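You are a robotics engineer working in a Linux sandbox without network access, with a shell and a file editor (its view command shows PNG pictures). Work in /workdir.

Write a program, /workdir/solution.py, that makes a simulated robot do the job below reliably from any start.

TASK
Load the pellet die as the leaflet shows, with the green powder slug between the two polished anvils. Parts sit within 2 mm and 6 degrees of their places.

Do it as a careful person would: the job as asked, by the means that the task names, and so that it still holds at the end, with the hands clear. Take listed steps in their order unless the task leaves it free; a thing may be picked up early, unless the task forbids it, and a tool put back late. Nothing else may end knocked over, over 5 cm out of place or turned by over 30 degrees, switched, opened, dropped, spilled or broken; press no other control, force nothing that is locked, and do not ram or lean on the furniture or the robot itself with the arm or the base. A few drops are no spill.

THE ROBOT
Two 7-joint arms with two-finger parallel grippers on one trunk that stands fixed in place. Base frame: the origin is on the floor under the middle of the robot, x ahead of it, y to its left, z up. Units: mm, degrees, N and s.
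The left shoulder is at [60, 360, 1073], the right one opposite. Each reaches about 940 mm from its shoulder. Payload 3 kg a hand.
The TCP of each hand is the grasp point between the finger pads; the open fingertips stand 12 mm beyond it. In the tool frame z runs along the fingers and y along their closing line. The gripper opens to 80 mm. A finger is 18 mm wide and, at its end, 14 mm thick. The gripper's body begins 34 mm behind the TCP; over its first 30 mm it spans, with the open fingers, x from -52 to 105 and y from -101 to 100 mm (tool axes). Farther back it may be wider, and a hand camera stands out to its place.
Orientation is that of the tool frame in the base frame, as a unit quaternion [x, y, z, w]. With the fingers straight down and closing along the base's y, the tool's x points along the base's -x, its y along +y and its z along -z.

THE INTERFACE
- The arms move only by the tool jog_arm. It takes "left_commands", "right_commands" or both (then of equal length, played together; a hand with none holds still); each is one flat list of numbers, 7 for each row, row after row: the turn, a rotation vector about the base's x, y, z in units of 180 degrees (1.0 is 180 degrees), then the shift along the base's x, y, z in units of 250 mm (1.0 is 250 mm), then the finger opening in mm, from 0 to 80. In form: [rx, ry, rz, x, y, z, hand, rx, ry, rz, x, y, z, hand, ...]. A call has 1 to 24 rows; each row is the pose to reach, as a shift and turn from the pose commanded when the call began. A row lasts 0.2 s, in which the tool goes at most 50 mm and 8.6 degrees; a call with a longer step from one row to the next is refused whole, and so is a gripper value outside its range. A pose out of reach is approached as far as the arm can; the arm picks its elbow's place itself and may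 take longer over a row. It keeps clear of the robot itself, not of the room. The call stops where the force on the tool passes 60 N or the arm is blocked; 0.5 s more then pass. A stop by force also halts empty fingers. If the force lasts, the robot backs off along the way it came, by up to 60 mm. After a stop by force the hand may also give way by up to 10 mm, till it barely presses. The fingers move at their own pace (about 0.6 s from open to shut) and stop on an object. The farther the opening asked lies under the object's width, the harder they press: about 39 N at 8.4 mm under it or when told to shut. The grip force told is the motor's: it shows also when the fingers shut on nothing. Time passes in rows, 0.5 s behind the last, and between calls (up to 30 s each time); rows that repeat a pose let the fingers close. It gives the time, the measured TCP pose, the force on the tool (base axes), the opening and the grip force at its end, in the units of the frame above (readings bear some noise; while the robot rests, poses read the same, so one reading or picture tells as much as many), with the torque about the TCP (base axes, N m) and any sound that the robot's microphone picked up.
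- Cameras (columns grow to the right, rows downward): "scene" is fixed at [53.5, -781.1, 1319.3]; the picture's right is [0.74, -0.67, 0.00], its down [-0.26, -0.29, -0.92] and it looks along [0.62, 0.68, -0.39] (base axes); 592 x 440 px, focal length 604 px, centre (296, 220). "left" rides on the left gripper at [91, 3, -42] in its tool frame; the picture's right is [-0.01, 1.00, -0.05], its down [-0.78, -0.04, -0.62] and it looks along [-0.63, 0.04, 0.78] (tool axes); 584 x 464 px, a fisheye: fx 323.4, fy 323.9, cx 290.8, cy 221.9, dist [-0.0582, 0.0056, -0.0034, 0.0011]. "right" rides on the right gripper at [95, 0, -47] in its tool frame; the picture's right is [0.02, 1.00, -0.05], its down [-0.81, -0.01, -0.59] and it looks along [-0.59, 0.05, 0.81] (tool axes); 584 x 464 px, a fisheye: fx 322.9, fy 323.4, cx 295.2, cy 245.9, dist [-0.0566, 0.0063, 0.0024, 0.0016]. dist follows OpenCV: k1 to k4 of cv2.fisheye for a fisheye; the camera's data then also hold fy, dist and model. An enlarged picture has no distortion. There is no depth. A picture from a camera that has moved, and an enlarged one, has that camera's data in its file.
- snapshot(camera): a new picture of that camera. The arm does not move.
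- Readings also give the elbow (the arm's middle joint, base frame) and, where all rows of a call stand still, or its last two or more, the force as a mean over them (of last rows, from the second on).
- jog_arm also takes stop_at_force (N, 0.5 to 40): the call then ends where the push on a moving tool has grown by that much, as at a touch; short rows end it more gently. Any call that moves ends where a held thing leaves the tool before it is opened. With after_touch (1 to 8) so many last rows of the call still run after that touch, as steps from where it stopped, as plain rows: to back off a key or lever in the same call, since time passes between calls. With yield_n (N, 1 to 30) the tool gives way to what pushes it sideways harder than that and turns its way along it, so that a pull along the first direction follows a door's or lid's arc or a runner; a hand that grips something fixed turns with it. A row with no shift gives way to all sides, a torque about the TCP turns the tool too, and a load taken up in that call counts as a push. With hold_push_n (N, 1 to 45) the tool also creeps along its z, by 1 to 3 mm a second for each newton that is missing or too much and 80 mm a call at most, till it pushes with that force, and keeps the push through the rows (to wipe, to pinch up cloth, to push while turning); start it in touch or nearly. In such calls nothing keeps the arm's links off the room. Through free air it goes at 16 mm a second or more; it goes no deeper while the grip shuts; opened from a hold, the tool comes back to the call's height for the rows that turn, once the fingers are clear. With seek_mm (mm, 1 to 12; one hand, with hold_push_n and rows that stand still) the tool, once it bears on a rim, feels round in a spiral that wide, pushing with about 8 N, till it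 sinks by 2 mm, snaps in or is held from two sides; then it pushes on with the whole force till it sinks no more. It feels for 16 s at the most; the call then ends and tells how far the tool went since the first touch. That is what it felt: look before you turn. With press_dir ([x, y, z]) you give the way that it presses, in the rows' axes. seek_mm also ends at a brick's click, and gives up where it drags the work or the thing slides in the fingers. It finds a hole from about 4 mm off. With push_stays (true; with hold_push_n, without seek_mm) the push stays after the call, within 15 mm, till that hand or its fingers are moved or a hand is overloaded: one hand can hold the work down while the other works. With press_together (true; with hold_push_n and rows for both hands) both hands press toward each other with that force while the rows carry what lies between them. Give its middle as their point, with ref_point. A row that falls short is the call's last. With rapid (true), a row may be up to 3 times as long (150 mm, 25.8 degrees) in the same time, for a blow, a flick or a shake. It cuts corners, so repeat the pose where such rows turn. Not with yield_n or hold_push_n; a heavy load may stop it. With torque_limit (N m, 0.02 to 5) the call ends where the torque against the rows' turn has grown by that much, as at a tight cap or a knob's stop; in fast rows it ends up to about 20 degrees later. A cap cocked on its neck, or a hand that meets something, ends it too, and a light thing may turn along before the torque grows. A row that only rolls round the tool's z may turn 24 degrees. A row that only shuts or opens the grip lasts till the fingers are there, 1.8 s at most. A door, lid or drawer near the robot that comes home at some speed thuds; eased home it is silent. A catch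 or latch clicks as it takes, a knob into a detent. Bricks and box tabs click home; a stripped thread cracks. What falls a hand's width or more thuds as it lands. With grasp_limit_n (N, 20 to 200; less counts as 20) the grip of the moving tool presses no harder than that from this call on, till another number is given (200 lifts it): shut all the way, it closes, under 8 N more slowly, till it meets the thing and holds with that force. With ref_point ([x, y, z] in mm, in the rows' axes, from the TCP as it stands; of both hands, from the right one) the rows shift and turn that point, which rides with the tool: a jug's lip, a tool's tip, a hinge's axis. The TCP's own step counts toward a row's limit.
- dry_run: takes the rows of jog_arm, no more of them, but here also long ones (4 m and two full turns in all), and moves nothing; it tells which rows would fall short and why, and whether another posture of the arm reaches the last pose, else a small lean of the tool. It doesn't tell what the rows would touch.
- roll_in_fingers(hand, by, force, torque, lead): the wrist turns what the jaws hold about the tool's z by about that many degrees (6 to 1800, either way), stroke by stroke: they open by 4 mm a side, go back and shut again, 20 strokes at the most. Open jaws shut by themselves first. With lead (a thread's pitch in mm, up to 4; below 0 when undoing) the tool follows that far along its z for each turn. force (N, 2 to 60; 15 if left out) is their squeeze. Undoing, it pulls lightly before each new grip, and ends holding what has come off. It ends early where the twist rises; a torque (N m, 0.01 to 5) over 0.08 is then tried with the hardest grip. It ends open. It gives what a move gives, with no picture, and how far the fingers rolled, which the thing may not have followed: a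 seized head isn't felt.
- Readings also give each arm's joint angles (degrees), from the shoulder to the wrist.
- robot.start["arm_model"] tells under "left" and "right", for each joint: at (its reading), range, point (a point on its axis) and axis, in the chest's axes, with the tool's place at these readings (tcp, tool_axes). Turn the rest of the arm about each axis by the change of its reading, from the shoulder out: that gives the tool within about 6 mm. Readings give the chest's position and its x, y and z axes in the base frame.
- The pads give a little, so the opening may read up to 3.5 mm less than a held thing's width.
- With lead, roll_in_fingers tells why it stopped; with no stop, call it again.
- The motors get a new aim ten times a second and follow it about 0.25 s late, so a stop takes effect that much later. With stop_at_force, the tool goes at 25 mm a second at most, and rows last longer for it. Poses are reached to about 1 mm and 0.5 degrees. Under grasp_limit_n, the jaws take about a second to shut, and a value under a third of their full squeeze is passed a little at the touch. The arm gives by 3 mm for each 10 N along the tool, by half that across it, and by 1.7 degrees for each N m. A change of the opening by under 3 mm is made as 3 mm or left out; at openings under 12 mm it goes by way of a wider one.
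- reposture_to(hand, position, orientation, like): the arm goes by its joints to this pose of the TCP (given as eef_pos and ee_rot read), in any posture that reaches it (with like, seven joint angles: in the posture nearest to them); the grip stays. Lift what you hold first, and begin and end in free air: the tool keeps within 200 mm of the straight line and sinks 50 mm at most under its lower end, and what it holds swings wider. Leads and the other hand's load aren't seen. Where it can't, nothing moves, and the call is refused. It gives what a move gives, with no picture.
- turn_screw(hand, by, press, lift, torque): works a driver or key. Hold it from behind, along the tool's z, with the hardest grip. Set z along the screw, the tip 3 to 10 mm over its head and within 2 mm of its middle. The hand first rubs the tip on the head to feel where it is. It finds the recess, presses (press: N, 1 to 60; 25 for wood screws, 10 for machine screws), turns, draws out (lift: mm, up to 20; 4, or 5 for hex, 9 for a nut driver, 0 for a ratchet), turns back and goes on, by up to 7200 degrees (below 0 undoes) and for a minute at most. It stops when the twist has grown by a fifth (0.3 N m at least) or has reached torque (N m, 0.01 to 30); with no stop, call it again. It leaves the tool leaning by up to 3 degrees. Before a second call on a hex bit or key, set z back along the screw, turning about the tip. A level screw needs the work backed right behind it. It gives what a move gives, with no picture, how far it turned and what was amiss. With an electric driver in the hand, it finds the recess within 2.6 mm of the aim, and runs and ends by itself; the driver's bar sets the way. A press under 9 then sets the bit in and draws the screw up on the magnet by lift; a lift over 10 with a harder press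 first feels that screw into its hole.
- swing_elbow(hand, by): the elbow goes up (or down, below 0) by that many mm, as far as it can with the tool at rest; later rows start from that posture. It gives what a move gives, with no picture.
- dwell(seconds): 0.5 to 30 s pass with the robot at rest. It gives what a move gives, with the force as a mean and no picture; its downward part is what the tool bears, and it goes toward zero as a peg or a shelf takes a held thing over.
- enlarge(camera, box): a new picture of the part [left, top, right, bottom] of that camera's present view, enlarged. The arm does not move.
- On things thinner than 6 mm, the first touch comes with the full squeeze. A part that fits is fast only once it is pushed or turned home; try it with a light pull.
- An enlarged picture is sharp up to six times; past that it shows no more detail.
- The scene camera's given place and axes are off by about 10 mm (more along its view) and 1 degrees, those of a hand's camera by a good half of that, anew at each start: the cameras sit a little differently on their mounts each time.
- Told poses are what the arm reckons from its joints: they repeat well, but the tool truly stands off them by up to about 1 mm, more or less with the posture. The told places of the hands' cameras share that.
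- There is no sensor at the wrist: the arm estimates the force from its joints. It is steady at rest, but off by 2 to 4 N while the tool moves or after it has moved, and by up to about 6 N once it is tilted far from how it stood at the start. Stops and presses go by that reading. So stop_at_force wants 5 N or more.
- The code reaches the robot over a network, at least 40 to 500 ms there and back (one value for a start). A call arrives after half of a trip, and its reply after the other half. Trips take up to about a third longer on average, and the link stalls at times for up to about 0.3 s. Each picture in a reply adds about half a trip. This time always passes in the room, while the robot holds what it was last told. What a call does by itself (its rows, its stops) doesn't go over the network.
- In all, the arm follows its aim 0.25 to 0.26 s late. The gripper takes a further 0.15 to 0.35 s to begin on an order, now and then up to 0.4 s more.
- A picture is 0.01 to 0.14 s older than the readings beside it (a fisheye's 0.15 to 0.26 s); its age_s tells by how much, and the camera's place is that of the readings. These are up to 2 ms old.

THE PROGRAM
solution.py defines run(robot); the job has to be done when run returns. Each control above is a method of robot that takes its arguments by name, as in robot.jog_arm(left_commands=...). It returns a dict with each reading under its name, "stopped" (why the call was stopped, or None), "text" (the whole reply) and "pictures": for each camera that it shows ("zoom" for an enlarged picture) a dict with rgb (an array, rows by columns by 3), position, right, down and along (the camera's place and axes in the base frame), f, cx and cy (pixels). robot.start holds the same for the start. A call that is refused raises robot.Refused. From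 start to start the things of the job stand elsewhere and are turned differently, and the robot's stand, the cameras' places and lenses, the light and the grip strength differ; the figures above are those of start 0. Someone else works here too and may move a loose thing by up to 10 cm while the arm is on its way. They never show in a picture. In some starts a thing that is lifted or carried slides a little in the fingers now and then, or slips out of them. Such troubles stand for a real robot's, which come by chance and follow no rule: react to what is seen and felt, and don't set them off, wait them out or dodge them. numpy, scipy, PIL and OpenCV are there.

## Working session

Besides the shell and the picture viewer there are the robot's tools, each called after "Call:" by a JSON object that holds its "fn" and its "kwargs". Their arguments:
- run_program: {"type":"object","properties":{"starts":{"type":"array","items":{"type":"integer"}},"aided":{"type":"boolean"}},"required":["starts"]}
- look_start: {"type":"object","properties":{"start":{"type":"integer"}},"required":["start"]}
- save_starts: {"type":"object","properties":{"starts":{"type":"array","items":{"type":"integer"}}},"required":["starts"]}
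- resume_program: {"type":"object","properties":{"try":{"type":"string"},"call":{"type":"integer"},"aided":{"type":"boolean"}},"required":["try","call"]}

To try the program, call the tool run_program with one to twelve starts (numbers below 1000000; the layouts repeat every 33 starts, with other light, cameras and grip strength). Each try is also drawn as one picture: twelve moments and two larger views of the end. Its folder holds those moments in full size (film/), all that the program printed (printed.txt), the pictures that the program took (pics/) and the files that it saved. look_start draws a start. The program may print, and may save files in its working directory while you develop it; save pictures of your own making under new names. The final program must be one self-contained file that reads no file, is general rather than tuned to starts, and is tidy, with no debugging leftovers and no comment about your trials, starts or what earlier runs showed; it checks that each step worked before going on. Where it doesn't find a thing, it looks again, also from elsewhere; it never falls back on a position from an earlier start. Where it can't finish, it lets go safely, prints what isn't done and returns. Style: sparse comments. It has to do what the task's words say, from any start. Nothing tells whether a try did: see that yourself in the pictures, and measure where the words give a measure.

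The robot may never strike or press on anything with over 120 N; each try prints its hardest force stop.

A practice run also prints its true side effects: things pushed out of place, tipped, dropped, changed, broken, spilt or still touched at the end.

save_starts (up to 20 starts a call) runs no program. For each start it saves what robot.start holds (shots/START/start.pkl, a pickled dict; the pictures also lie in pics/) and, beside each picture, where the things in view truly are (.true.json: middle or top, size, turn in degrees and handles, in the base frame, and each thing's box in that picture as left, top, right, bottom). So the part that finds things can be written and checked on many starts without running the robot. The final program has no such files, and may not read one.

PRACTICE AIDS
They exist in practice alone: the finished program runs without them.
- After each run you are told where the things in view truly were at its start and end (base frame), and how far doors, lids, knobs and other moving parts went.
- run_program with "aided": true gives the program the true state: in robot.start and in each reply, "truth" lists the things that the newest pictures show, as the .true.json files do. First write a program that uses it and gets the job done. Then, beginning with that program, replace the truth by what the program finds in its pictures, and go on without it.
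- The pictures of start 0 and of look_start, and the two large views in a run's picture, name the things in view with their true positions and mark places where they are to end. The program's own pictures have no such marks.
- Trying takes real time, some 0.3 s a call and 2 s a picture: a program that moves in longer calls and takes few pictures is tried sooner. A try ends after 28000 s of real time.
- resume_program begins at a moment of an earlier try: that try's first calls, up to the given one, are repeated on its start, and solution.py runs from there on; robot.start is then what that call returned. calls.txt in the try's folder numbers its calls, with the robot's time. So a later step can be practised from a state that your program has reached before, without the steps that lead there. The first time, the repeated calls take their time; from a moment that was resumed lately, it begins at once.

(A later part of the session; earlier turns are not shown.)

```bash
cd /workdir && wc -l dev/src/*.py && cat dev/src/a_head.py dev/src/b_vision.py
```

```text
  161 dev/src/a_head.py
  245 dev/src/b_vision.py
  217 dev/src/c_arm.py
  351 dev/src/d_bench.py
  800 dev/src/e_job.py
   50 dev/src/shim.py
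 1824 total
"""Loads the pellet die: large ring, anvil, barrel, slug, anvil, plunger, small ring.

A hand pose is [x, y, z, yaw, lean, roll]: yaw is the bearing of the camera's side and lean raises
that side. A part pose is the middle of its underside and its tilts about the base's x and y.
"""
import contextlib
import copy
import functools
import itertools
from collections import Counter, namedtuple

import cv2
import numpy as np
from scipy.optimize import least_squares
from scipy.spatial import KDTree
from scipy.spatial.transform import Rotation

UP = np.array([0., 0., 1.])
RISE = np.array([0., 0., 1., 0., 0., 0.])


def pin(radius, height, chamfer):
    return [(0, 0), (radius - chamfer, 0), (radius, chamfer), (radius, height - chamfer),
            (radius - chamfer, height), (0, height)]


def ring(inner, outer):
    return [(inner + 1.4, 0), (outer - 1.5, 0), (outer, 1.45), (outer, 3.55),
            (outer - 1.5, 5), (inner + 1.4, 5), (inner, 3.6), (inner, 1.4)]


# Outlines as (radius, height) at nominal size; their common scale is measured.
PROFILES = {
    'foot': [(0, 0), (39, 0), (40, 1), (40, 19), (39, 20), (17, 20), (17, 25.4), (16.5, 26), (17, 26.5),
             (17, 30.5), (16.5, 31), (11.15, 31), (10.2, 30.1), (10.2, 26.9), (11.1, 26), (0, 26)],
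    'small ring': ring(10.25, 17),
    'slug': pin(9.6, 12, .8),
    'barrel': [(17.5, 0), (24.6, 0), (25, .4), (25, 6), (24.6, 6.4), (25, 6.8), (25, 47.5), (24.5, 48),
               (11.4, 48), (10.25, 46.8), (10.25, 6), (17.5, 6)],
    'large ring': ring(17.25, 24),
    'plunger': pin(9.95, 50, 1.2),
    'anvil': pin(9.95, 16, .85),
}
RADIUS = {name: max(r for r, _ in profile) for name, profile in PROFILES.items()}
HEIGHT = {name: max(z for _, z in profile) for name, profile in PROFILES.items()}
COLOUR = {'small ring': 'red', 'slug': 'green', 'large ring': 'dark'}
RINGS = ('large ring', 'small ring')
RING_WALL = 6.75
WALL_OPENING = 3
# From this tilt on, one side of the large ring stands clear of its post.
TIPPED = 4.5
LEANING = 11
FALLEN = 60

# Heights of the part's underside over the foot's: when looked at, at first touch, when let go and
# when seated. tips is the height of the fingertips over the part's underside.
Step = namedtuple('Step', 'name hover entry release seat tips')
STEPS = (
    Step('large ring', 58, 31, 28.8, 20, 1.6),
    Step('anvil', 56, 31, 26.3, 25.9, 7),
    Step('barrel', 92, 42, 24.4, 24.2, 28),
    Step('slug', 96, 72.2, 68.7, 41.4, 4.8),
    Step('anvil', 96, 72.2, 66, 53.2, 7.6),
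    Step('plunger', 100, 72.2, 69, 68.7, 30),
    Step('small ring', 136, 118.7, 84, 72.3, .6),
)

BENCH_GUESS = 850
BOARD_SIZE = np.array([300., 150.])
BOARD_THICKNESS = 10
PEDESTAL_HEIGHT = 8
POST_HEIGHT = 12
LEAFLET_DEPTH = 193
LEAFLET_TOP = np.array([186., 0., 265.])

# Straight edges of one shut finger, in tool axes.
FINGER_EDGES = np.array([
    [(8.48, 9.54, 10.9), (8.92, 9.38, -5.5)], [(9.2, 8.06, -5.84), (-9.2, 8.06, -5.84)],
    [(8.82, 14.24, 9.19), (8.65, 14.42, -5.31)], [(8.78, 15.59, -5.63), (10.43, 25.41, -22.85)],
    [(-9.2, 8.06, -5.84), (-10.41, 17.18, -21.75)], [(7.03, -.09, 11.09), (6.32, 14.05, 11.69)],
    [(-8.72, 0, -5.36), (-8.92, 9.38, -5.5)], [(8.72, 0, -5.36), (8.92, 9.38, -5.5)]])
# Boxes (low corner, high corner) in tool axes, mirrored in y.
FINGER_BOXES = np.array([
    [(-9, 0, 4), (9, 16, 12)], [(-9, 0, -6), (9, 19, 4)], [(-10.5, 0, -34), (10.5, 26.5, -6)]])
HAND_BOXES = np.array([
    [(-23, -104, -50), (23, 104, -34)], [(-27, -104, -64), (27, 104, -50)],
    [(-32, -104, -100), (32, 104, -64)], [(-53, -18, -87), (-23, 18, -43)],
    [(70, -24, -66), (112, 24, -23)], [(30, -14, -112), (95, 14, -50)],
    [(-46, -46, -160), (46, 46, -100)], [(0, -85, -145), (85, 85, -110)]], float)
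# The wrist's boxes have their x toward the shoulder.
WRIST_BOXES = np.array([[(-52, -55, -265), (150, 55, -150)], [(35, -125, -265), (260, 125, -155)]], float)
WRIST_BACK, WRIST_ASIDE, ARM_LENGTH = 207, 88, 719
LEANS = (0, -8, 10, -15, 18, 25, 32)
ALL_LEANS = LEANS + (-12, -20, 40, 47)


class Setback(Exception):
    """A step went wrong in a way that a new look and a new try may mend."""


def unit(vectors):
    return vectors / np.maximum(np.linalg.norm(vectors, axis=-1, keepdims=True), 1e-9)


def heading(degrees):
    angle = np.radians(degrees)
    return np.stack([np.cos(angle), np.sin(angle), 0 * angle], -1)


def bearing(vectors):
    return np.degrees(np.arctan2(vectors[..., 1], vectors[..., 0]))


def apart(points, other):
    return np.linalg.norm(points[..., :2] - other[..., :2], axis=-1)


def wrapped(degrees, period=360):
    return (degrees + period / 2) % period - period / 2


def circle(radius, height, count):
    return radius * heading(np.arange(count) * 360 / count) + height * UP


def grid(spans, step):
    axes = [step * np.arange(-int(span / step), int(span / step) + 1) for span in spans]
    return np.stack(np.meshgrid(*axes, indexing='ij'), -1).reshape(-1, len(spans))


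def corners(box):
    return np.array(list(itertools.product(*np.transpose(box))))


def orientation(poses):
    angles = np.asarray(poses)[..., 3:] * [1, -1, 1] + [0, 0, 180]
    turns = Rotation.from_euler('ZYX', angles.reshape(-1, 3), degrees=True)
    return turns.as_matrix().reshape(angles.shape + (3,))


def attitude(pose):
    return cv2.Rodrigues(np.radians([pose[3], pose[4], 0.]))[0]


def upright(position):
    return np.r_[position[:3], 0., 0.]


def pointing(position, axis):
    turn = unit(np.cross(UP, axis)) * np.degrees(np.arctan2(np.hypot(*axis[:2]), axis[2]))
    return np.r_[position[:3], turn[:2]]


def tilt(pose):
    return np.hypot(pose[3], pose[4])


def downhill(pose):
    return unit(np.array([pose[4], -pose[3], 0.]))


class View:
    """A picture without distortion, with its camera's place in the base frame."""

    def __init__(self, rgb, eye, axes, focal, centre):
        self.rgb, self.eye, self.axes, self.focal, self.centre = rgb, eye, axes, focal, centre
        self.smooth = cv2.GaussianBlur(rgb, (0, 0), 1)
        self.clear = np.zeros(rgb.shape[:2], np.uint8)
        self.clear[4:-4, 4:-4] = 1
        self.tensors, self.stand = {}, None

    def project(self, points):
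        local = (points - self.eye) @ self.axes
        return self.centre + self.focal * local[..., :2] / np.maximum(local[..., 2:], 1)

    def pixel_size(self, point):
        return (point[:3] - self.eye) @ self.axes[:, 2] / self.focal

    def hide(self, points):
        cv2.fillConvexPoly(self.clear, cv2.convexHull(self.project(points).astype(np.int32)), 0)

    def without(self, hulls):
        view = copy.copy(self)
        view.tones, view.clear = self.tones, self.clear.copy()
        for points in hulls:
            view.hide(points)
        return view

    @staticmethod
    def sample(image, pixels):
        table = np.clip(pixels, -9, 9999).astype(np.float32).reshape(-1, pixels.shape[-2], 2)
        return cv2.remap(image, table, None, cv2.INTER_LINEAR).reshape(pixels.shape[:-1] + image.shape[2:])

    def tones(self):
        """Brightness and colour masks, with the picture's own cast taken out."""
        grey, log = self.smooth.mean(2, dtype=np.float32), shades(self.smooth)
        lit = (self.clear > 0) & (grey >= np.percentile(grey[self.clear > 0], 30))
        red, yellow = (d - np.median(d[lit]) for d in (log[..., 0] - log[..., 1], log[..., 1] - log[..., 2]))
        bright = grey > .4 * np.percentile(grey[lit], 85)
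        wood = bright & (red + yellow > .14) & (red > 0) & (red < .33) & (yellow > red / 5) & (yellow < .7)
        masks = {'wood': wood, 'red': (red > .35) & (red > yellow), 'green': (red < -.25) & (red + yellow < .4),
                 'dark': ~bright & (abs(red) < .25), 'steel': (red + yellow < .17) & (abs(red) < .25)}
        return dict({name: mask * np.uint8(255) for name, mask in masks.items()}, grey=grey.astype(np.uint8))

    def tone(self, name, pixels):
        return self.sample(self.tones[name], pixels) / np.float32(255)

    def normals(self, points, tangents):
        pixels = self.project(points)
        return pixels, unit(self.project(points + .1 * tangents) - pixels)[..., ::-1] * [-1, 1]

    def edges(self, pixels, normals, blur):
        """The contrast across and along the expected edges."""
        if blur not in self.tensors:
            smooth = cv2.GaussianBlur(self.rgb.astype(np.float32), (0, 0), blur)
            gx, gy = (cv2.Sobel(smooth, cv2.CV_32F, a, 1 - a, scale=blur / 8) for a in (1, 0))
            total = np.ones((1, 3), np.float32)
            self.tensors[blur] = cv2.merge([cv2.transform(p, total) for p in (gx * gx, gx * gy, gy * gy)])
        xx, xy, yy = np.moveaxis(self.sample(self.tensors[blur], pixels), -1, 0)
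        nx, ny = np.moveaxis(normals.astype(np.float32), -1, 0)
        across = nx * nx * xx + 2 * nx * ny * xy + ny * ny * yy
        return np.sqrt(abs(across)), np.sqrt(abs(xx + yy - across))

    def match(self, points, tangents, shifts, blur):
        """For each shift of the points, their summed edge evidence and how many of them are in sight."""
        normals, sums = self.normals(points, tangents)[1], []
        for part in np.array_split(shifts, len(shifts) * len(points) // 40000 + 1):
            pixels = self.project(points + part[:, None])
            across, along = self.edges(pixels, normals, blur)
            edge, seen = np.maximum(across - 1.5 * along, 0), self.sample(self.clear, pixels)
            sums.append([(seen * edge / (edge + 4)).sum(1), seen.sum(1)])
        return np.concatenate(sums, 1)

    def snap(self, points, tangents, reach):
        """Which points are in sight, which have an edge within reach (pixels), and those edges."""
        pixels, normals = self.normals(points, tangents)
        steps = np.arange(-np.ceil(reach) - 1, np.ceil(reach) + 2)
        across, along = self.edges(pixels[:, None] + steps[:, None] * normals[:, None], normals[:, None], 1)
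        mid = across[:, 1:-1]
        peaks = (mid >= across[:, :-2]) & (mid > across[:, 2:]) & (mid > 2) & (mid > 2 * along[:, 1:-1])
        best = (peaks * np.sqrt(mid) * np.exp(-(steps[1:-1] / reach) ** 2)).argmax(1)
        before, peak, after = (across[np.arange(len(best)), best + i] for i in range(3))
        offset = steps[best + 1] + .5 * (before - after) / np.minimum(before - 2 * peak + after, -1e-6)
        seen = self.sample(self.clear, pixels) > 0
        found = seen & peaks.any(1)
        return seen, found, (pixels + offset[:, None] * normals)[found], normals[found]


def shades(rgb):
    return np.log(rgb.astype(np.float32) + 4)


def mounted(picture, mount):
    """The camera's eye and axes, corrected by the mount's shift and turn."""
    axes = Rotation.from_matrix(np.stack([picture[key] for key in ('right', 'down', 'along')], 1)).as_matrix()
    return picture['position'] + axes @ mount[:3], axes @ cv2.Rodrigues(np.radians(mount[3:]))[0]


def fisheye(lens, rays):
    radial = np.hypot(rays[..., 0], rays[..., 1]) + 1e-9
    angle = np.arctan2(radial, rays[..., 2])
    bent = angle * np.polyval([*lens['dist'][::-1], 1], angle * angle) / radial
    return rays[..., :2] * bent[..., None] * [lens['f'], lens['fy']] + [lens['cx'], lens['cy']]


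def best_fit(fits):
    return max(fits, key=lambda fit: fit[1])


@functools.lru_cache(None)
def section(layers):
    """The filled half section of a stack, in tenths of a millimetre."""
    image = np.zeros((1400, 500), np.uint8)
    for name, height in layers:
        polygon = np.round((np.array(PROFILES[name]) + [0, height + 5]) * 160).astype(np.int32)
        cv2.fillPoly(image, [polygon], 1, shift=4)
    return cv2.erode(image, np.ones((3, 3), np.uint8))


class Shape:
    """A stack of (name, height) layers; those before `first` only hide the others."""

    def __init__(self, layers, scale, first=0):
        self.layers, self.scale, self.first = tuple(layers), scale, first

    def outline(self, view, pose, spacing):
        """Points and tangents of the edges that the view can see, in the shape's own axes."""
        eye = (view.eye - pose[:3]) @ attitude(pose) / self.scale
        points, tangents = [], []
        for name, height in self.layers[self.first:]:
            profile = PROFILES[name]
            for (r, z), (next_r, next_z) in zip(profile, profile[1:] + profile[:1]):
                if r > 0:
                    points.append(circle(r, height + z, int(2 * np.pi * r / spacing)))
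                    tangents.append(np.cross(UP, points[-1]) / r)
                if 0 < r == next_r and next_z - z > 3:
                    for side in np.degrees(np.arccos(r / max(r, np.hypot(*eye[:2])))) * np.array([-1, 1]):
                        levels = height + np.arange(z + 1, next_z - .9, spacing / 2)
                        points.append(r * heading(bearing(eye) + side) + levels[:, None] * UP)
                        tangents.append(np.tile(UP, (len(levels), 1)))
        points, tangents = np.concatenate(points), np.concatenate(tangents)
        rays = points[:, None] + np.r_[.3:3:.3, 3:20, 20:130:3][:, None] * unit(eye - points)[:, None]
        column = np.clip(np.round(np.hypot(rays[..., 0], rays[..., 1]) * 10), 0, 499).astype(int)
        row = np.clip(np.round((rays[..., 2] + 5) * 10), 0, 1399).astype(int)
        free = ~section(self.layers)[row, column].any(1)
        free[0] |= not free.any()
        return points[free] * self.scale, tangents[free]

    def search(self, views, pose, shifts, blur, spacing=3):
        """The best of the shifted poses and its score from 0 to 1."""
        turn, sums, count = attitude(pose), 0, 0
        for view in views:
            points, tangents = self.outline(view, pose, spacing)
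            sums = sums + view.match(points @ turn.T + pose[:3], tangents @ turn.T, shifts, blur)
            count += len(points)
        scores = sums[0] / np.maximum(sums[1], .4 * count)
        return pose + np.r_[shifts[scores.argmax()], 0, 0], scores.max()

    def fit(self, views, pose, rise=.6, tip=.01, stretch=1e-5, reaches=(3, 2, 1.5)):
        """The refined pose and the share of the outline that has an edge.

        rise, tip and stretch tell how far the height, the tilt and the scale may well be off.
        """
        prior, slack = np.r_[pose, 1.], np.array([20, 20, rise, tip, tip, stretch])
        state, share = prior.copy(), 0
        for reach in reaches:
            turn, matches, seen_count = attitude(state), [], 0
            for view in views:
                points, tangents = self.outline(view, state, 1.2)
                seen, found, edge, normals = view.snap(state[5] * points @ turn.T + state[:3],
                                                       tangents @ turn.T, reach)
                matches.append((view, points[found], edge, normals))
                seen_count += max(seen.sum(), .3 * len(seen))
            count = sum(len(match[1]) for match in matches)
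            share = count / seen_count
            if count < 12:
                return pose, 0

            def errors(x):
                turned = attitude(x).T * x[5]
                gaps = np.concatenate([((v.project(p @ turned + x[:3]) - e) * n).sum(1) for v, p, e, n in matches])
                soft = np.sign(gaps) * np.sqrt(np.log1p((4 * gaps / reach) ** 2))
                return np.r_[soft * np.sqrt(12 / count), (x - prior) / slack]
            state = state + least_squares(lambda d: errors(state + d), np.zeros(6), method='lm', max_nfev=80).x
        if stretch > 1e-3:
            self.scale *= state[5]
        return state[:5], share

    def locate(self, view, pose, span, rise=.6):
        """Finds the shape in one view, within span of the pose and at about its height."""
        pixel = view.pixel_size(pose)
        coarse, _ = self.search([view], pose, grid((span, span, 0), 3 * pixel), 2.5)
        ray = unit(coarse[:3] - view.eye)
        depths = grid((2.5 * rise / abs(ray[2]),), 5 * pixel) * ray
        shifts = grid((9 * pixel, 9 * pixel, 0), pixel)[:, None] + depths
        fine, _ = self.search([view], coarse, shifts.reshape(-1, 3), 1)
        return self.fit([view], fine, rise)

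    def locate_fallen(self, views, spot):
        """Finds a part near a spot on the ground, whether it stands or lies."""
        name, pixel = self.layers[0][0], views[0].pixel_size(spot)
        radius, height = RADIUS[name] * self.scale, HEIGHT[name] * self.scale
        lying = [pointing(spot + radius * UP - height / 2 * axis, axis)
                 for axis in heading(np.arange(0, 360 if name == 'barrel' else 180, 10))]
        shifts = grid((12 + height / 4, 12 + height / 4, 6), 2)
        rough = [self.search(views, pose, shifts, round(1.5 / pixel)) for pose in [upright(spot)] + lying]
        reaches = np.array([2.5, 2, 1.5, 1, .6, .4]) / pixel
        #D say('fallen', np.array([r[1] for r in rough]) * 100)
        return best_fit(self.fit(views, pose, 5, 15, reaches=reaches)
                        for pose, _ in rough[:1] + sorted(rough[1:], key=lambda fit: fit[1])[-3:])

    def silhouette_scores(self, view, poses, margin):
        """How well a ring at each pose has its colour inside its outline and another one outside."""
        name = self.layers[-1][0]
        profile = np.array(PROFILES[name]) * self.scale
        turns = Rotation.from_rotvec(np.c_[poses[:, 3:], 0 * poses[:, 0]], degrees=True).as_matrix()
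        eyes = (view.eye - poses[:, None, :3]) @ turns
        radial = np.tile(circle(1, 0, 30), (2, 1))
        toward = np.stack(np.broadcast_arrays((eyes * radial).sum(-1), eyes[..., 2]), -1) - profile.mean(0)
        normals = unit(toward[..., ::-1]) * np.repeat([[1, -1], [-1, 1]], 30, 0)
        rim = profile[(normals @ profile.T).argmax(-1)] + margin * np.array([-normals, normals])
        points = (rim[..., :1] * radial + rim[..., 1:] * UP) @ turns.swapaxes(1, 2) + poses[:, None, :3]
        pixels = view.project(points)
        step = np.linalg.norm(np.subtract(*shades(view.sample(view.smooth, pixels))), axis=-1)
        inside, outside = view.tone(COLOUR[name], pixels)
        seen = view.sample(view.clear, pixels).all(0) & (unit(eyes)[..., 2] > .17)
        return (seen * inside * (1 - outside / 2) * step / (step + .2)).sum(1) / np.maximum(seen.sum(1), 40)

    def locate_ring(self, view, pose, span, rise):
        """Finds a ring that may lie or hang askew, by breeding the best of many guesses."""
        chance, basis, ray = np.random.default_rng(0), np.eye(5), pose[:3] - view.eye
        basis[2, :3] = ray / ray[2]
        bounds = np.array([span, span, rise, 36, 36])
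        offsets = chance.uniform(-1, 1, (8000, 5)) * bounds
        for margin in (3, 3, 2.5, 2, 1.6, 1.3, 1, .8, .6, .5, .4, .3, .3):
            batches = (upright(pose) + offsets @ basis).reshape(-1, 500, 5)
            scores = np.concatenate([self.silhouette_scores(view, poses, margin) for poses in batches])
            best = offsets[np.argsort(scores - .001 * tilt(offsets.T))[-40:]]
            mixes = best[chance.integers(40, size=(3, 500))]
            jitter = chance.normal(0, .15 * margin, (500, 5)) * [1, 1, 2, 4, 4]
            offsets = np.clip(mixes[0] + .5 * (mixes[1] - mixes[2]) + jitter, -bounds, bounds)
        guesses = upright(pose) + best[-10:].mean(0) @ basis, self.locate(view, upright(pose), span, 1.5)[0]
        return best_fit(self.fit([view], guess, 3, 10, reaches=(2.5, 2)) for guess in guesses)
```

```bash
cd /workdir && cat dev/src/e_job.py | head -420
```

```text
Plan = namedtuple('Plan', 'cost arm part grip pick_yaw place_yaw spot', defaults=[None] * 6)
Righting = namedtuple('Righting', 'cost arm grip hold release')
Push = namedtuple('Push', 'cost arm start end')
# Holds on a fallen part: how far along it, and how far the fingers are turned off its axis.
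SQUARE_HOLDS = [(.78, 0), (.95, 0)]
SKEW_HOLDS = [(.97 if abs(skew) < 40 else .85 if abs(skew) < 60 else .5, skew) for skew in range(-80, 91, 10)]
DETOUR_COST = 5


def shortfall(margin, wanted):
    """A cost that grows as a margin shrinks and is endless once it is used up."""
    return np.where(margin > 0, np.clip(1 - margin / wanted, 0, 1) ** 2, np.inf)


def cheapest(plans):
    return min(plans, key=lambda plan: plan.cost, default=Plan(np.inf))


class Job:
    def __init__(self, robot):
        self.robot, self.bench = robot, Bench()
        self.arms = [Arm(robot, side) for side in ('left', 'right')]
        self.arm, self.attempted, self.first_pictures, self.laid_at = None, None, [], []
        self.load = self.held_by = self.offset = self.source_yaw = None

    # Moving about

    def free(self, waypoints, obstacles):
        poses = path(waypoints, 12)
        if (self.arm.spare_reach(poses) < 2).any():
            return -99
        gap = self.arm.clearance(poses, self.arm.opening, obstacles).min()
        if self.bench.grounded(poses, self.arm.opening)[1:].any():
            gap = min(gap, -2)
        if self.load:
            name, k = self.load.name, self.bench.scale
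            middles = (poses[:, :3] + orientation(poses) @ self.offset + HEIGHT[name] * k / 2 * UP)[:, None]
            beside = apart(obstacles, middles) - RADIUS[name] * k
            level = abs(obstacles[:, 2] - middles[..., 2]) - HEIGHT[name] * k / 2 - 6 * (name in RINGS)
            gap = min(gap, (np.maximum(beside, level) - obstacles[:, 3]).min(initial=99))
        return gap

    def route(self, start, goal):
        """The lowest simple way to the goal that keeps clear of everything."""
        obstacles, best = self.bench.obstacles(self.load), (-9, None)
        wanted = min(7, *(self.free([pose], obstacles) - .5 for pose in (start, goal)))
        inward = unit((self.arm.shoulder - goal[:3]) * [1, 1, 0])
        middle = start[:3] if self.bench.board is None else self.bench.board
        vias = [goal[:3] + unit((start - goal)[:3] * [1, 1, 0]) * min(75, apart(start, goal)),
                goal[:3], start[:3], (start + goal)[:3] / 2, middle, middle + 120 * inward, self.arm.rest[:3]]
        if self.load and goal[2] > start[2] + 40:
            vias.insert(0, min(start[:3], self.bench.clearing(self.load), key=lambda via: apart(via, goal)))
        heights = self.bench.level + np.array([0, 70, 105, 140, 190, 330])
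        for via, floor, ceiling, turn in itertools.product(vias, heights, heights[[5, 4, 2]], range(3)):
            first = max(start[2], floor)
            second = max(goal[2], min(first, ceiling))
            waypoints = [start, np.r_[start[:2], first, start[3:]],
                         np.r_[via[:2], first, (goal if turn == 0 else start)[3:]],
                         np.r_[via[:2], second, (start if turn == 1 else goal)[3:]],
                         np.r_[goal[:2], second, goal[3:]], goal]
            gap = self.free(waypoints, obstacles)
            if gap > best[0]:
                best = gap, waypoints
            if gap >= max(wanted, 0):
                break
        #D say('route', start, goal, 'gap', best[0], wanted, via, first, second, turn, np.array(self.arm.joints))
        if best[0] < -1:
            raise Setback('there is no free way for the hand')
        return best[1]

    def travel(self, goal, waypoints=None):
        for _ in range(4):
            why = self.arm.follow(path(waypoints or self.route(self.arm.pose, goal), 30 if self.load else 45))
            if not why:
                return self.arm.settle(goal)
            if not self.load or 'left the tool' not in why:
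                break
            self.check_load()
            waypoints = None
        raise Setback('the hand was stopped on its way')

    def use(self, arm):
        if arm is not self.arm:
            self.arm, = (other for other in self.arms if other is not arm)
            self.travel(self.arm.rest)
            self.arm.unwind()
            self.arm = arm
        for turn in (-40, 40, -80, 0):
            if not arm.calibrated:
                arm.calibrate()
            if arm.calibrated:
                return
            self.travel(arm.rest + [100, 0, 0, turn, 0, 0])
        raise Setback('the hand camera could not be calibrated')

    # Looking

    def stand_over(self, spot, height, turn, plumb=False):
        """Brings the camera across the board from the spot, or plumb over it, as well as the arm can."""
        arm, bench = self.arm, self.bench
        inward = unit((arm.shoulder - spot[:3]) * [1, 1, 0])
        pulls, yaws = (a.ravel() for a in np.meshgrid(np.arange(0, 330, 20), bearing(-inward) + arm.twists[::2]))
        positions = spot[:3] + pulls[:, None] * inward + (-80 if plumb else 35) * heading(yaws)
        poses = np.c_[positions[:, :2], 0 * yaws + bench.level + height, yaws, np.zeros((len(yaws), 2))]
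        if self.load:
            poses[:, 4] = arm.pose[4]
        askew = abs(wrapped(yaws - bearing(bench.board_axes[:, 1]) - turn, 180))
        cost = askew / 25 + abs(wrapped(yaws - bearing(inward))) / 120 + abs(yaws - arm.pose[3]) / 500
        cost += pulls / (8 if plumb else 50) + shortfall(arm.spare_reach(poses) - 5, 10)
        cost += 3 * shortfall(arm.clearance(poses, arm.opening, bench.obstacles()) - 5, 15)
        self.travel(poses[cost.argmin()])

    def look_at(self, spot, height=215, turn=0):
        self.stand_over(spot, height, turn)
        return self.arm.top_view()

    def look_over_board(self, turn=0):
        along = self.bench.board_axes[:, 0]
        along = along * np.sign((self.arm.pose[:3] - self.bench.board) @ along + 1e-6)
        return [self.look_at(self.bench.board + way * along, turn=turn) for way in (70, -70)]

    def beside_die(self):
        bench = self.bench
        along = bench.board_axes[:, 0]
        return bench.die[:3] + 80 * along * np.sign((bench.board - bench.die[:3]) @ along)

    def explore(self, turn):
        """Finds the board, the foot, the parts' scale and the leaflet."""
        bench = self.bench
        self.use(self.arms[0])
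        arm = self.arm
        for x, y in ((560, 150), (400, 0), (600, -50), (560, 330)):
            self.travel(np.array([x, y, BENCH_GUESS + 350, 180., 0, 0]))
            if bench.find_board([arm.top_view()]):
                break
        else:
            raise Setback('the parts board was not found')
        overview = [self.look_at(bench.board, 320, turn)]
        bench.find_board(overview)
        views = self.look_over_board(turn)
        bench.find_level(views)
        if not (bench.find_board(overview) and bench.find_foot(views + overview)):
            raise Setback('the die foot was not found')
        zooms, midway = [], (bench.board + bench.die[:3]) / 2
        for spot, height in ((self.beside_die(), 215), (midway, 130), (bench.board, 215)):
            views.append(self.look_at(spot, height, turn))
            zooms.append(arm.zoom(bench.die[:3] + 20 * UP, 55))
            if not len(bench.leaflet):
                bench.find_leaflet(views[-1:])
        foot = bench.shape('foot')
        die, _ = foot.fit(views, bench.die, rise=5, stretch=.03)
        die, share = foot.fit(zooms, die, rise=5, stretch=.03, reaches=(5, 4, 3, 2, 2))
        #D say('foot', die, share, foot.scale, err('foot', die, foot.scale), 'level', bench.level, k_truth())
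        if share < .4:
            bench.die = None
            raise Setback('the die foot was not seen clearly')
        bench.die, bench.scale, bench.level = die, foot.scale, die[2]
        bench.find_board(overview)
        bench.find_leaflet(views[2:] + overview)
        self.first_pictures = [(view.stand, view.smooth) for view in overview + views[:4]]

    def survey(self, turn):
        """Looks where everything stands now, and from farther afield if something is missing."""
        bench = self.bench
        self.arm.opening = 80
        views = self.look_over_board(turn)
        self.arm.unwind()
        bench.find_board(views, known_size=True)
        across = bench.board_axes[:, 1]
        for spot in (None, self.beside_die(), bench.board + 90 * across, bench.board - 90 * across):
            if spot is not None:
                views.append(self.look_at(spot, turn=turn))
            die_found = bench.find_die(views)
            bench.find_parts(views)
            if die_found and not bench.missing():
                return
        if not die_found:
            raise Setback('the die was not found')

    def leads(self, name):
        """Where a lost part may be: where it was last laid, or where the first pictures have changed."""
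        bench, pairs = self.bench, []
        while self.laid_at:
            yield self.laid_at.pop()
        self.use(self.arms[0])
        self.arm.opening = 80
        for stand, picture in self.first_pictures:
            with contextlib.suppress(Setback):
                self.travel(stand)
                pairs.append((picture, bench.unexplained(self.arm.top_view())))
        yield from bench.novelties(pairs)
        if pairs:
            yield bench.find(name, [new for _, new in pairs], bench.vacant_cells(name), 2)[1][:3]

    def search(self, name, turn):
        """Looks closely at each lead, from two sides."""
        bench = self.bench
        for spot in self.leads(name):
            zooms = []
            for aside in (-50, 50):
                self.stand_over(spot, 170, turn + aside)
                zooms.append(self.arm.zoom(spot + 12 * UP, HEIGHT[name] / 2 + 28))
            pose, share = bench.shape(name).locate_fallen(zooms, spot)
            #D say('SEARCH', name, 'share', share, pose, err(name, pose, bench.scale)); [mark(z, bench.shape(name), pose) for z in zooms]
            if share > .55 and bench.colour_share(name, zooms, pose[None, :3], pose)[0] > .25:
                return bench.parts.append(Part(name, pose if tilt(pose) > 6 else upright(pose)))
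            bench.doubts.append(spot)

    def inspect(self, part):
        """Measures a loose part from close by."""
        shape, k = self.bench.shape(part.name), self.bench.scale
        size = np.hypot(RADIUS[part.name], HEIGHT[part.name] / 2) * k
        view = self.arm.zoom(self.bench.middle(part.name, part.pose), size + 16)
        if part.name in RINGS:
            pose, share = shape.locate_ring(view, part.pose, 16, 10)
        else:
            pose, share = shape.locate(view, part.pose, 8)
        #D say('inspect', part.name, pose, 'share', share, 'moved', pose[:3] - part.pose[:3], err(part.name, pose, k)); mark(view, shape, pose)
        if share < (.4 if tilt(pose) > FALLEN else .55):
            self.bench.doubt(part)
            raise Setback(f'the {part.name} is not where it was seen')
        part.pose = pose

    def look_down_on(self, part, turn):
        self.stand_over(part.pose, 150, turn, plumb=True)
        self.inspect(part)
        if tilt(part.pose) < LEANING:
            part.pose = upright(np.r_[part.pose[:2], self.bench.surface(part.pose)])

    def footing(self, name, pose):
        """The point of a part that is aimed: its underside, or for a ring where that would be if level."""
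        return pose[:3] + (attitude(pose) @ UP - UP) * HEIGHT[name] * self.bench.scale / 2 * (name in RINGS)

    def check_load(self, view=None):
        """Measures where the carried part sits in the fingers and hides it in the view."""
        arm, name, k = self.arm, self.load.name, self.bench.scale
        shape, pose = self.bench.shape(name), upright(arm.from_tool(self.offset))
        if view is None:
            view = arm.zoom(self.bench.middle(name, pose), np.hypot(RADIUS[name], HEIGHT[name] / 2) * k + 14)
        held = arm.squeeze > 4 and arm.width > self.held_by.width - 3.5
        if name in RINGS:
            found, share = shape.locate_ring(view, pose, 8, 10)
            if not self.held_by.aside:
                held = share > .6 and np.linalg.norm(self.footing(name, found) - pose[:3]) < 4.5
        else:
            found, share = shape.fit([view], pose, 1, .5)
            if share < .7:
                pads = orientation(arm.pose * [0, 0, 0, 1, 0, 0])
                slides = grid((4, 0, 12), 2 * view.pixel_size(pose)) @ pads.T - 9 * UP
                other = shape.fit([view], shape.search([view], pose, slides, 1.5)[0], 1, 1)
                found, share = best_fit([(found, share), other])
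        #D say('load', name, 'share', share, held, 'moved', found - pose, arm.width, arm.squeeze, err(name, found, k)); mark(view, shape, found)
        if not held:
            self.bench.parts.remove(self.load)
            self.load = None
            raise Setback(f'the {name} slipped out of the fingers')
        if share > .55:
            hand = arm.measured()
            self.offset = (self.footing(name, found) - hand[:3]) @ orientation(hand)
            pose = found
        view.hide(self.bench.hull(name, pose))

    # Planning

    def grips(self, step, part, cramped):
        """The large ring is taken by its wall, so that it stays round; all else across its width."""
        k = self.bench.scale
        if step.name == 'large ring':
            tips, aside = step.tips - .6 * part.misses, (RADIUS[step.name] - RING_WALL / 2 - .5) * k
            return [Grip(lean, max(.3, tips - abs(lean) / 6) * k, RING_WALL * k, side * aside)
                    for lean in LEANS for side in (-1, 1)]
        tips = max(step.tips, HEIGHT[step.name] * .9 - 4) if cramped else step.tips
        return [Grip(lean, tips * k, 2 * RADIUS[step.name] * k, 0) for lean in (ALL_LEANS if cramped else LEANS)]

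    def headroom(self, step):
        return (HEIGHT[step.name] - step.tips) * self.bench.scale + 22

    def options(self, arm, step, grip, part, place, only_yaw=None):
        """For each yaw, the cost of working on the part at this place, or at the die if there is none."""
        bench, k = self.bench, self.bench.scale
        if place is None:
            place, rises = bench.die, np.linspace(step.release, step.hover, 3) * k
            obstacles = bench.obstacles(part, die=False)
        else:
            rises = np.array([0, self.headroom(step)])
            obstacles = bench.obstacles(part, die=not (step.name in RINGS and bench.on_die(place)))
        yaws = bearing(place[:3] - arm.shoulder) + arm.twists
        if only_yaw is not None:
            yaws = only_yaw + np.array([-360, 0, 360])
        poses = grip.pose(place, yaws) + rises[:, None, None] * RISE
        cost = 2 * shortfall(arm.spare_reach(poses).min(0) - 6, 25)
        cost[bench.grounded(poses[0], grip.width + 10)] = np.inf
        if np.isfinite(cost).any():
            obstacles = obstacles[apart(obstacles, place) < 300]
            gaps = arm.clearance(poses.reshape(-1, 6), grip.width + 10, obstacles)
            cost += 6 * shortfall(gaps.reshape(len(rises), -1).min(0), 10)
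            target = place[:3] + (rises[0] + HEIGHT[step.name] * k / 2) * UP
            sight = unit(arm.camera(poses[-1])[0] - target)
            ahead = np.maximum((obstacles[:, :3] - target) @ sight.T, 0)
            aside = np.linalg.norm(obstacles[:, None, :3] - target - ahead[..., None] * sight, axis=-1)
            cost += 3 * shortfall(aside.min(0, initial=99) + .1, RADIUS[step.name] + 3)
        return yaws, cost

    def plans(self, step, part, source, spot=None, cramped=False):
        """Ways of carrying a part from the source to the die, or to a spot on the board."""
        for arm, grip in itertools.product(self.arms, self.grips(step, part, cramped)):
            pick_yaws, pick = self.options(arm, step, grip, part, source)
            slope = heading(pick_yaws - 90) @ downhill(source)
            if grip.aside and tilt(source) > TIPPED - 1:
                pick += 3 * shortfall(-np.sign(grip.aside) * slope - .8, .2)
            elif not grip.aside:
                pick += tilt(source) * slope ** 2
            if not np.isfinite(pick).any():
                continue
            pick += abs(pick_yaws - arm.pose[3]) / 600
            place_yaws, place = self.options(arm, step, grip, part, spot)
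            cost = pick[:, None] + place + abs(pick_yaws[:, None] - place_yaws) / 250 + .7 * (arm is not self.arm)
            cost += (grip.lean / (10 if grip.lean < 0 else 14)) ** 2 * (5 if step.name in RINGS else 1)
            i, j = np.unravel_index(cost.argmin(), cost.shape)
            yield Plan(cost[i, j], arm, part, grip, pick_yaws[i], place_yaws[j], spot)

    def plan(self, step, parts):
        """The best way to the die; if that is poor, to a free spot from which there is a better one."""
        level = [part for part in parts if tilt(part.pose) < (8 if step.name == 'small ring' else TIPPED)]
        best = cheapest(plan for part in level for plan in self.plans(step, part, part.pose))
        if best.cost > DETOUR_COST:
            for part, spot in itertools.product(parts, self.bench.free_spots(RADIUS[step.name] * self.bench.scale)):
                first = cheapest(self.plans(step, part, part.pose, spot))
                if first.cost > 2 * DETOUR_COST:
                    first = cheapest([first, *self.plans(step, part, part.pose, spot, cramped=True)])
                total = DETOUR_COST + first.cost + cheapest(self.plans(step, part, spot)).cost
                best = cheapest([best, first._replace(cost=total)])
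        #D np.isfinite(best.cost) and say('PLAN', step.name, best.cost, best.arm.side, best.part.pose, 'lean', best.grip.lean, 'yaws', best.pick_yaw, best.place_yaw, best.grip.aside, best.spot)
        return best

    def rightings(self, step, part, holds, tilts):
        """Ways of taking a fallen part by its side and releasing it on a free spot at one of the tilts.

        Both ends of a pin are alike. A part that is left lying should point at the robot.
        """
        radius, height = RADIUS[part.name] * self.bench.scale, HEIGHT[part.name] * self.bench.scale
        axis, spots = attitude(part.pose) @ UP, self.bench.free_spots(.9 * height)
        poses = [part.pose] + [pointing(part.pose[:3] + height * axis, -axis)] * (part.name != 'barrel')
        for arm, pose, lean, way, (share, skew) in itertools.product(self.arms, poses, ALL_LEANS, (1, -1), holds):
            width = np.interp(abs(skew), (0, 55), (2 * radius, np.hypot(2 * radius, height)))
            grip = Grip(lean, radius - 7, width, 0)
            flank = upright(pose[:3] + share * height * attitude(pose) @ UP - radius * UP)
            pick_yaws, pick = self.options(arm, step, grip, part, flank, bearing(way * downhill(pose)) + skew)
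            hold = grip.pose(flank, pick_yaws[pick.argmin()])
            for last_tilt, spot in itertools.product(tilts, spots):
                turned = grip._replace(lean=lean + way * (tilt(pose) - last_tilt), tips=0)
                if not np.isfinite(pick).any() or abs(turned.lean) > 65:
                    continue
                hand = turned.pose(np.zeros(5), 0)
                underside = hand[:3] + orientation(hand) @ orientation(hold).T @ (pose[:3] - hold[:3])
                turned = turned._replace(tips=radius * np.sin(np.radians(last_tilt)) - underside[2])
                yaws, cost = self.options(arm, step, turned, part, spot)
                cost += pick.min() + 3 * share + abs(skew) / 25
                cost += 3 * last_tilt / max(tilts) + (turned.lean / 50) ** 4
                cost += (wrapped(yaws - skew * (share == .5) - bearing(spot), 180) / 25) ** 2 * (last_tilt > FALLEN)
                yield Righting(cost.min(), arm, grip, hold, turned.pose(spot, yaws[cost.argmin()]))

    def pushes(self, part):
        """Ways of pushing a part toward more room with the inner or the outer face of an open finger."""
        bench, hull = self.bench, self.bench.hull(part.name, part.pose)
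        middle, obstacles = np.r_[hull.mean(0)[:2], bench.ground(hull).min()], bench.obstacles(part)
        obstacles = obstacles[apart(obstacles, middle) < 330]
        heights = [tips for tips in (1.5, 1.5 + BOARD_THICKNESS) if tips + 2.5 < np.ptp(hull[:, 2]) < 33]
        for arm, side in itertools.product(self.arms, (-1, 1)):
            yaws = bearing(middle - arm.shoulder) + arm.twists
            ways = side * heading(yaws - 90)
            gains, behind = bench.gains(part, ways), ((hull - middle) @ ways.T).min(0)
            for lean, tips, face in itertools.product(ALL_LEANS, heights, (-40, 54)):
                ahead = np.where(PUSHES, PUSHES, -3)[:, None] + behind - face
                poses = Grip(lean, tips, 0, 0).pose(upright(middle), yaws) + ahead[..., None] * np.c_[ways, 0 * ways]
                cost = 2 * shortfall(arm.spare_reach(poses) - 8, 25) + np.where(bench.grounded(poses, 80), np.inf, 0)
                cost = np.maximum.accumulate(cost) - gains / 4 + (lean / 25) ** 2 + tips / 10 + (face > 0)
                for i in np.flatnonzero(np.isfinite(cost).any(0)):
                    gaps = np.min([arm.clearance(poses[:, i] + z * RISE, 80, obstacles) for z in (0, 25)], 0)
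                    total = cost[:, i] + 6 * shortfall(np.minimum.accumulate(gaps), 10)
                    yield Push(total.min(), arm, poses[0, i], poses[total.argmin(), i])

    def choose(self, name, variants, costs):
        """Readies the arm with the cheapest of all variants and yaws, and returns the three."""
        choices = []
        for arm, variant in itertools.product(self.arms, variants):
            yaws, cost = costs(arm, variant)
            choices.append((cost.min() + .7 * (arm is not self.arm), arm, variant, yaws[cost.argmin()]))
        cost, arm, variant, yaw = min(choices, key=lambda choice: choice[0])
        #D say('TIP', name, cost, arm.side, yaw, variant)
        if not np.isfinite(cost):
            raise Setback(f'the {name} is out of reach')
        self.use(arm)
        return arm, variant, yaw

    # Handling

    def descend(self, pose):
        self.arm.settle(np.r_[pose[:2], self.arm.pose[2] - 12, pose[3:]])
        if self.arm.move(pose, 4, rest=1, stop_at_force=9) and self.arm.pose[2] - pose[2] > 1.5:
            raise Setback('the hand met something on its way down')

    def approach(self, step, part, grip, yaw):
        """Hovers over a part, measures it and returns the pose in which to hold it."""
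        seen_at = part.pose
        self.arm.opening = round(grip.width + 10)
        self.travel(grip.pose(part.pose, yaw) + self.headroom(step) * RISE)
        self.inspect(part)
        if apart(part.pose, seen_at) > 5 or tilt(part.pose - seen_at) > 8:
            raise Setback(f'the {part.name} lies otherwise than it seemed')
        return grip.pose(part.pose, yaw)

    def take(self, part, grip, hold):
        self.load, self.held_by, self.source_yaw = part, grip, hold[3]
        hand = self.arm.measured()
        self.offset = (self.footing(part.name, part.pose) - hand[:3]) @ orientation(hand)
        self.offset[1] = -grip.aside

    def pick(self, step, plan):
        self.use(plan.arm)
```

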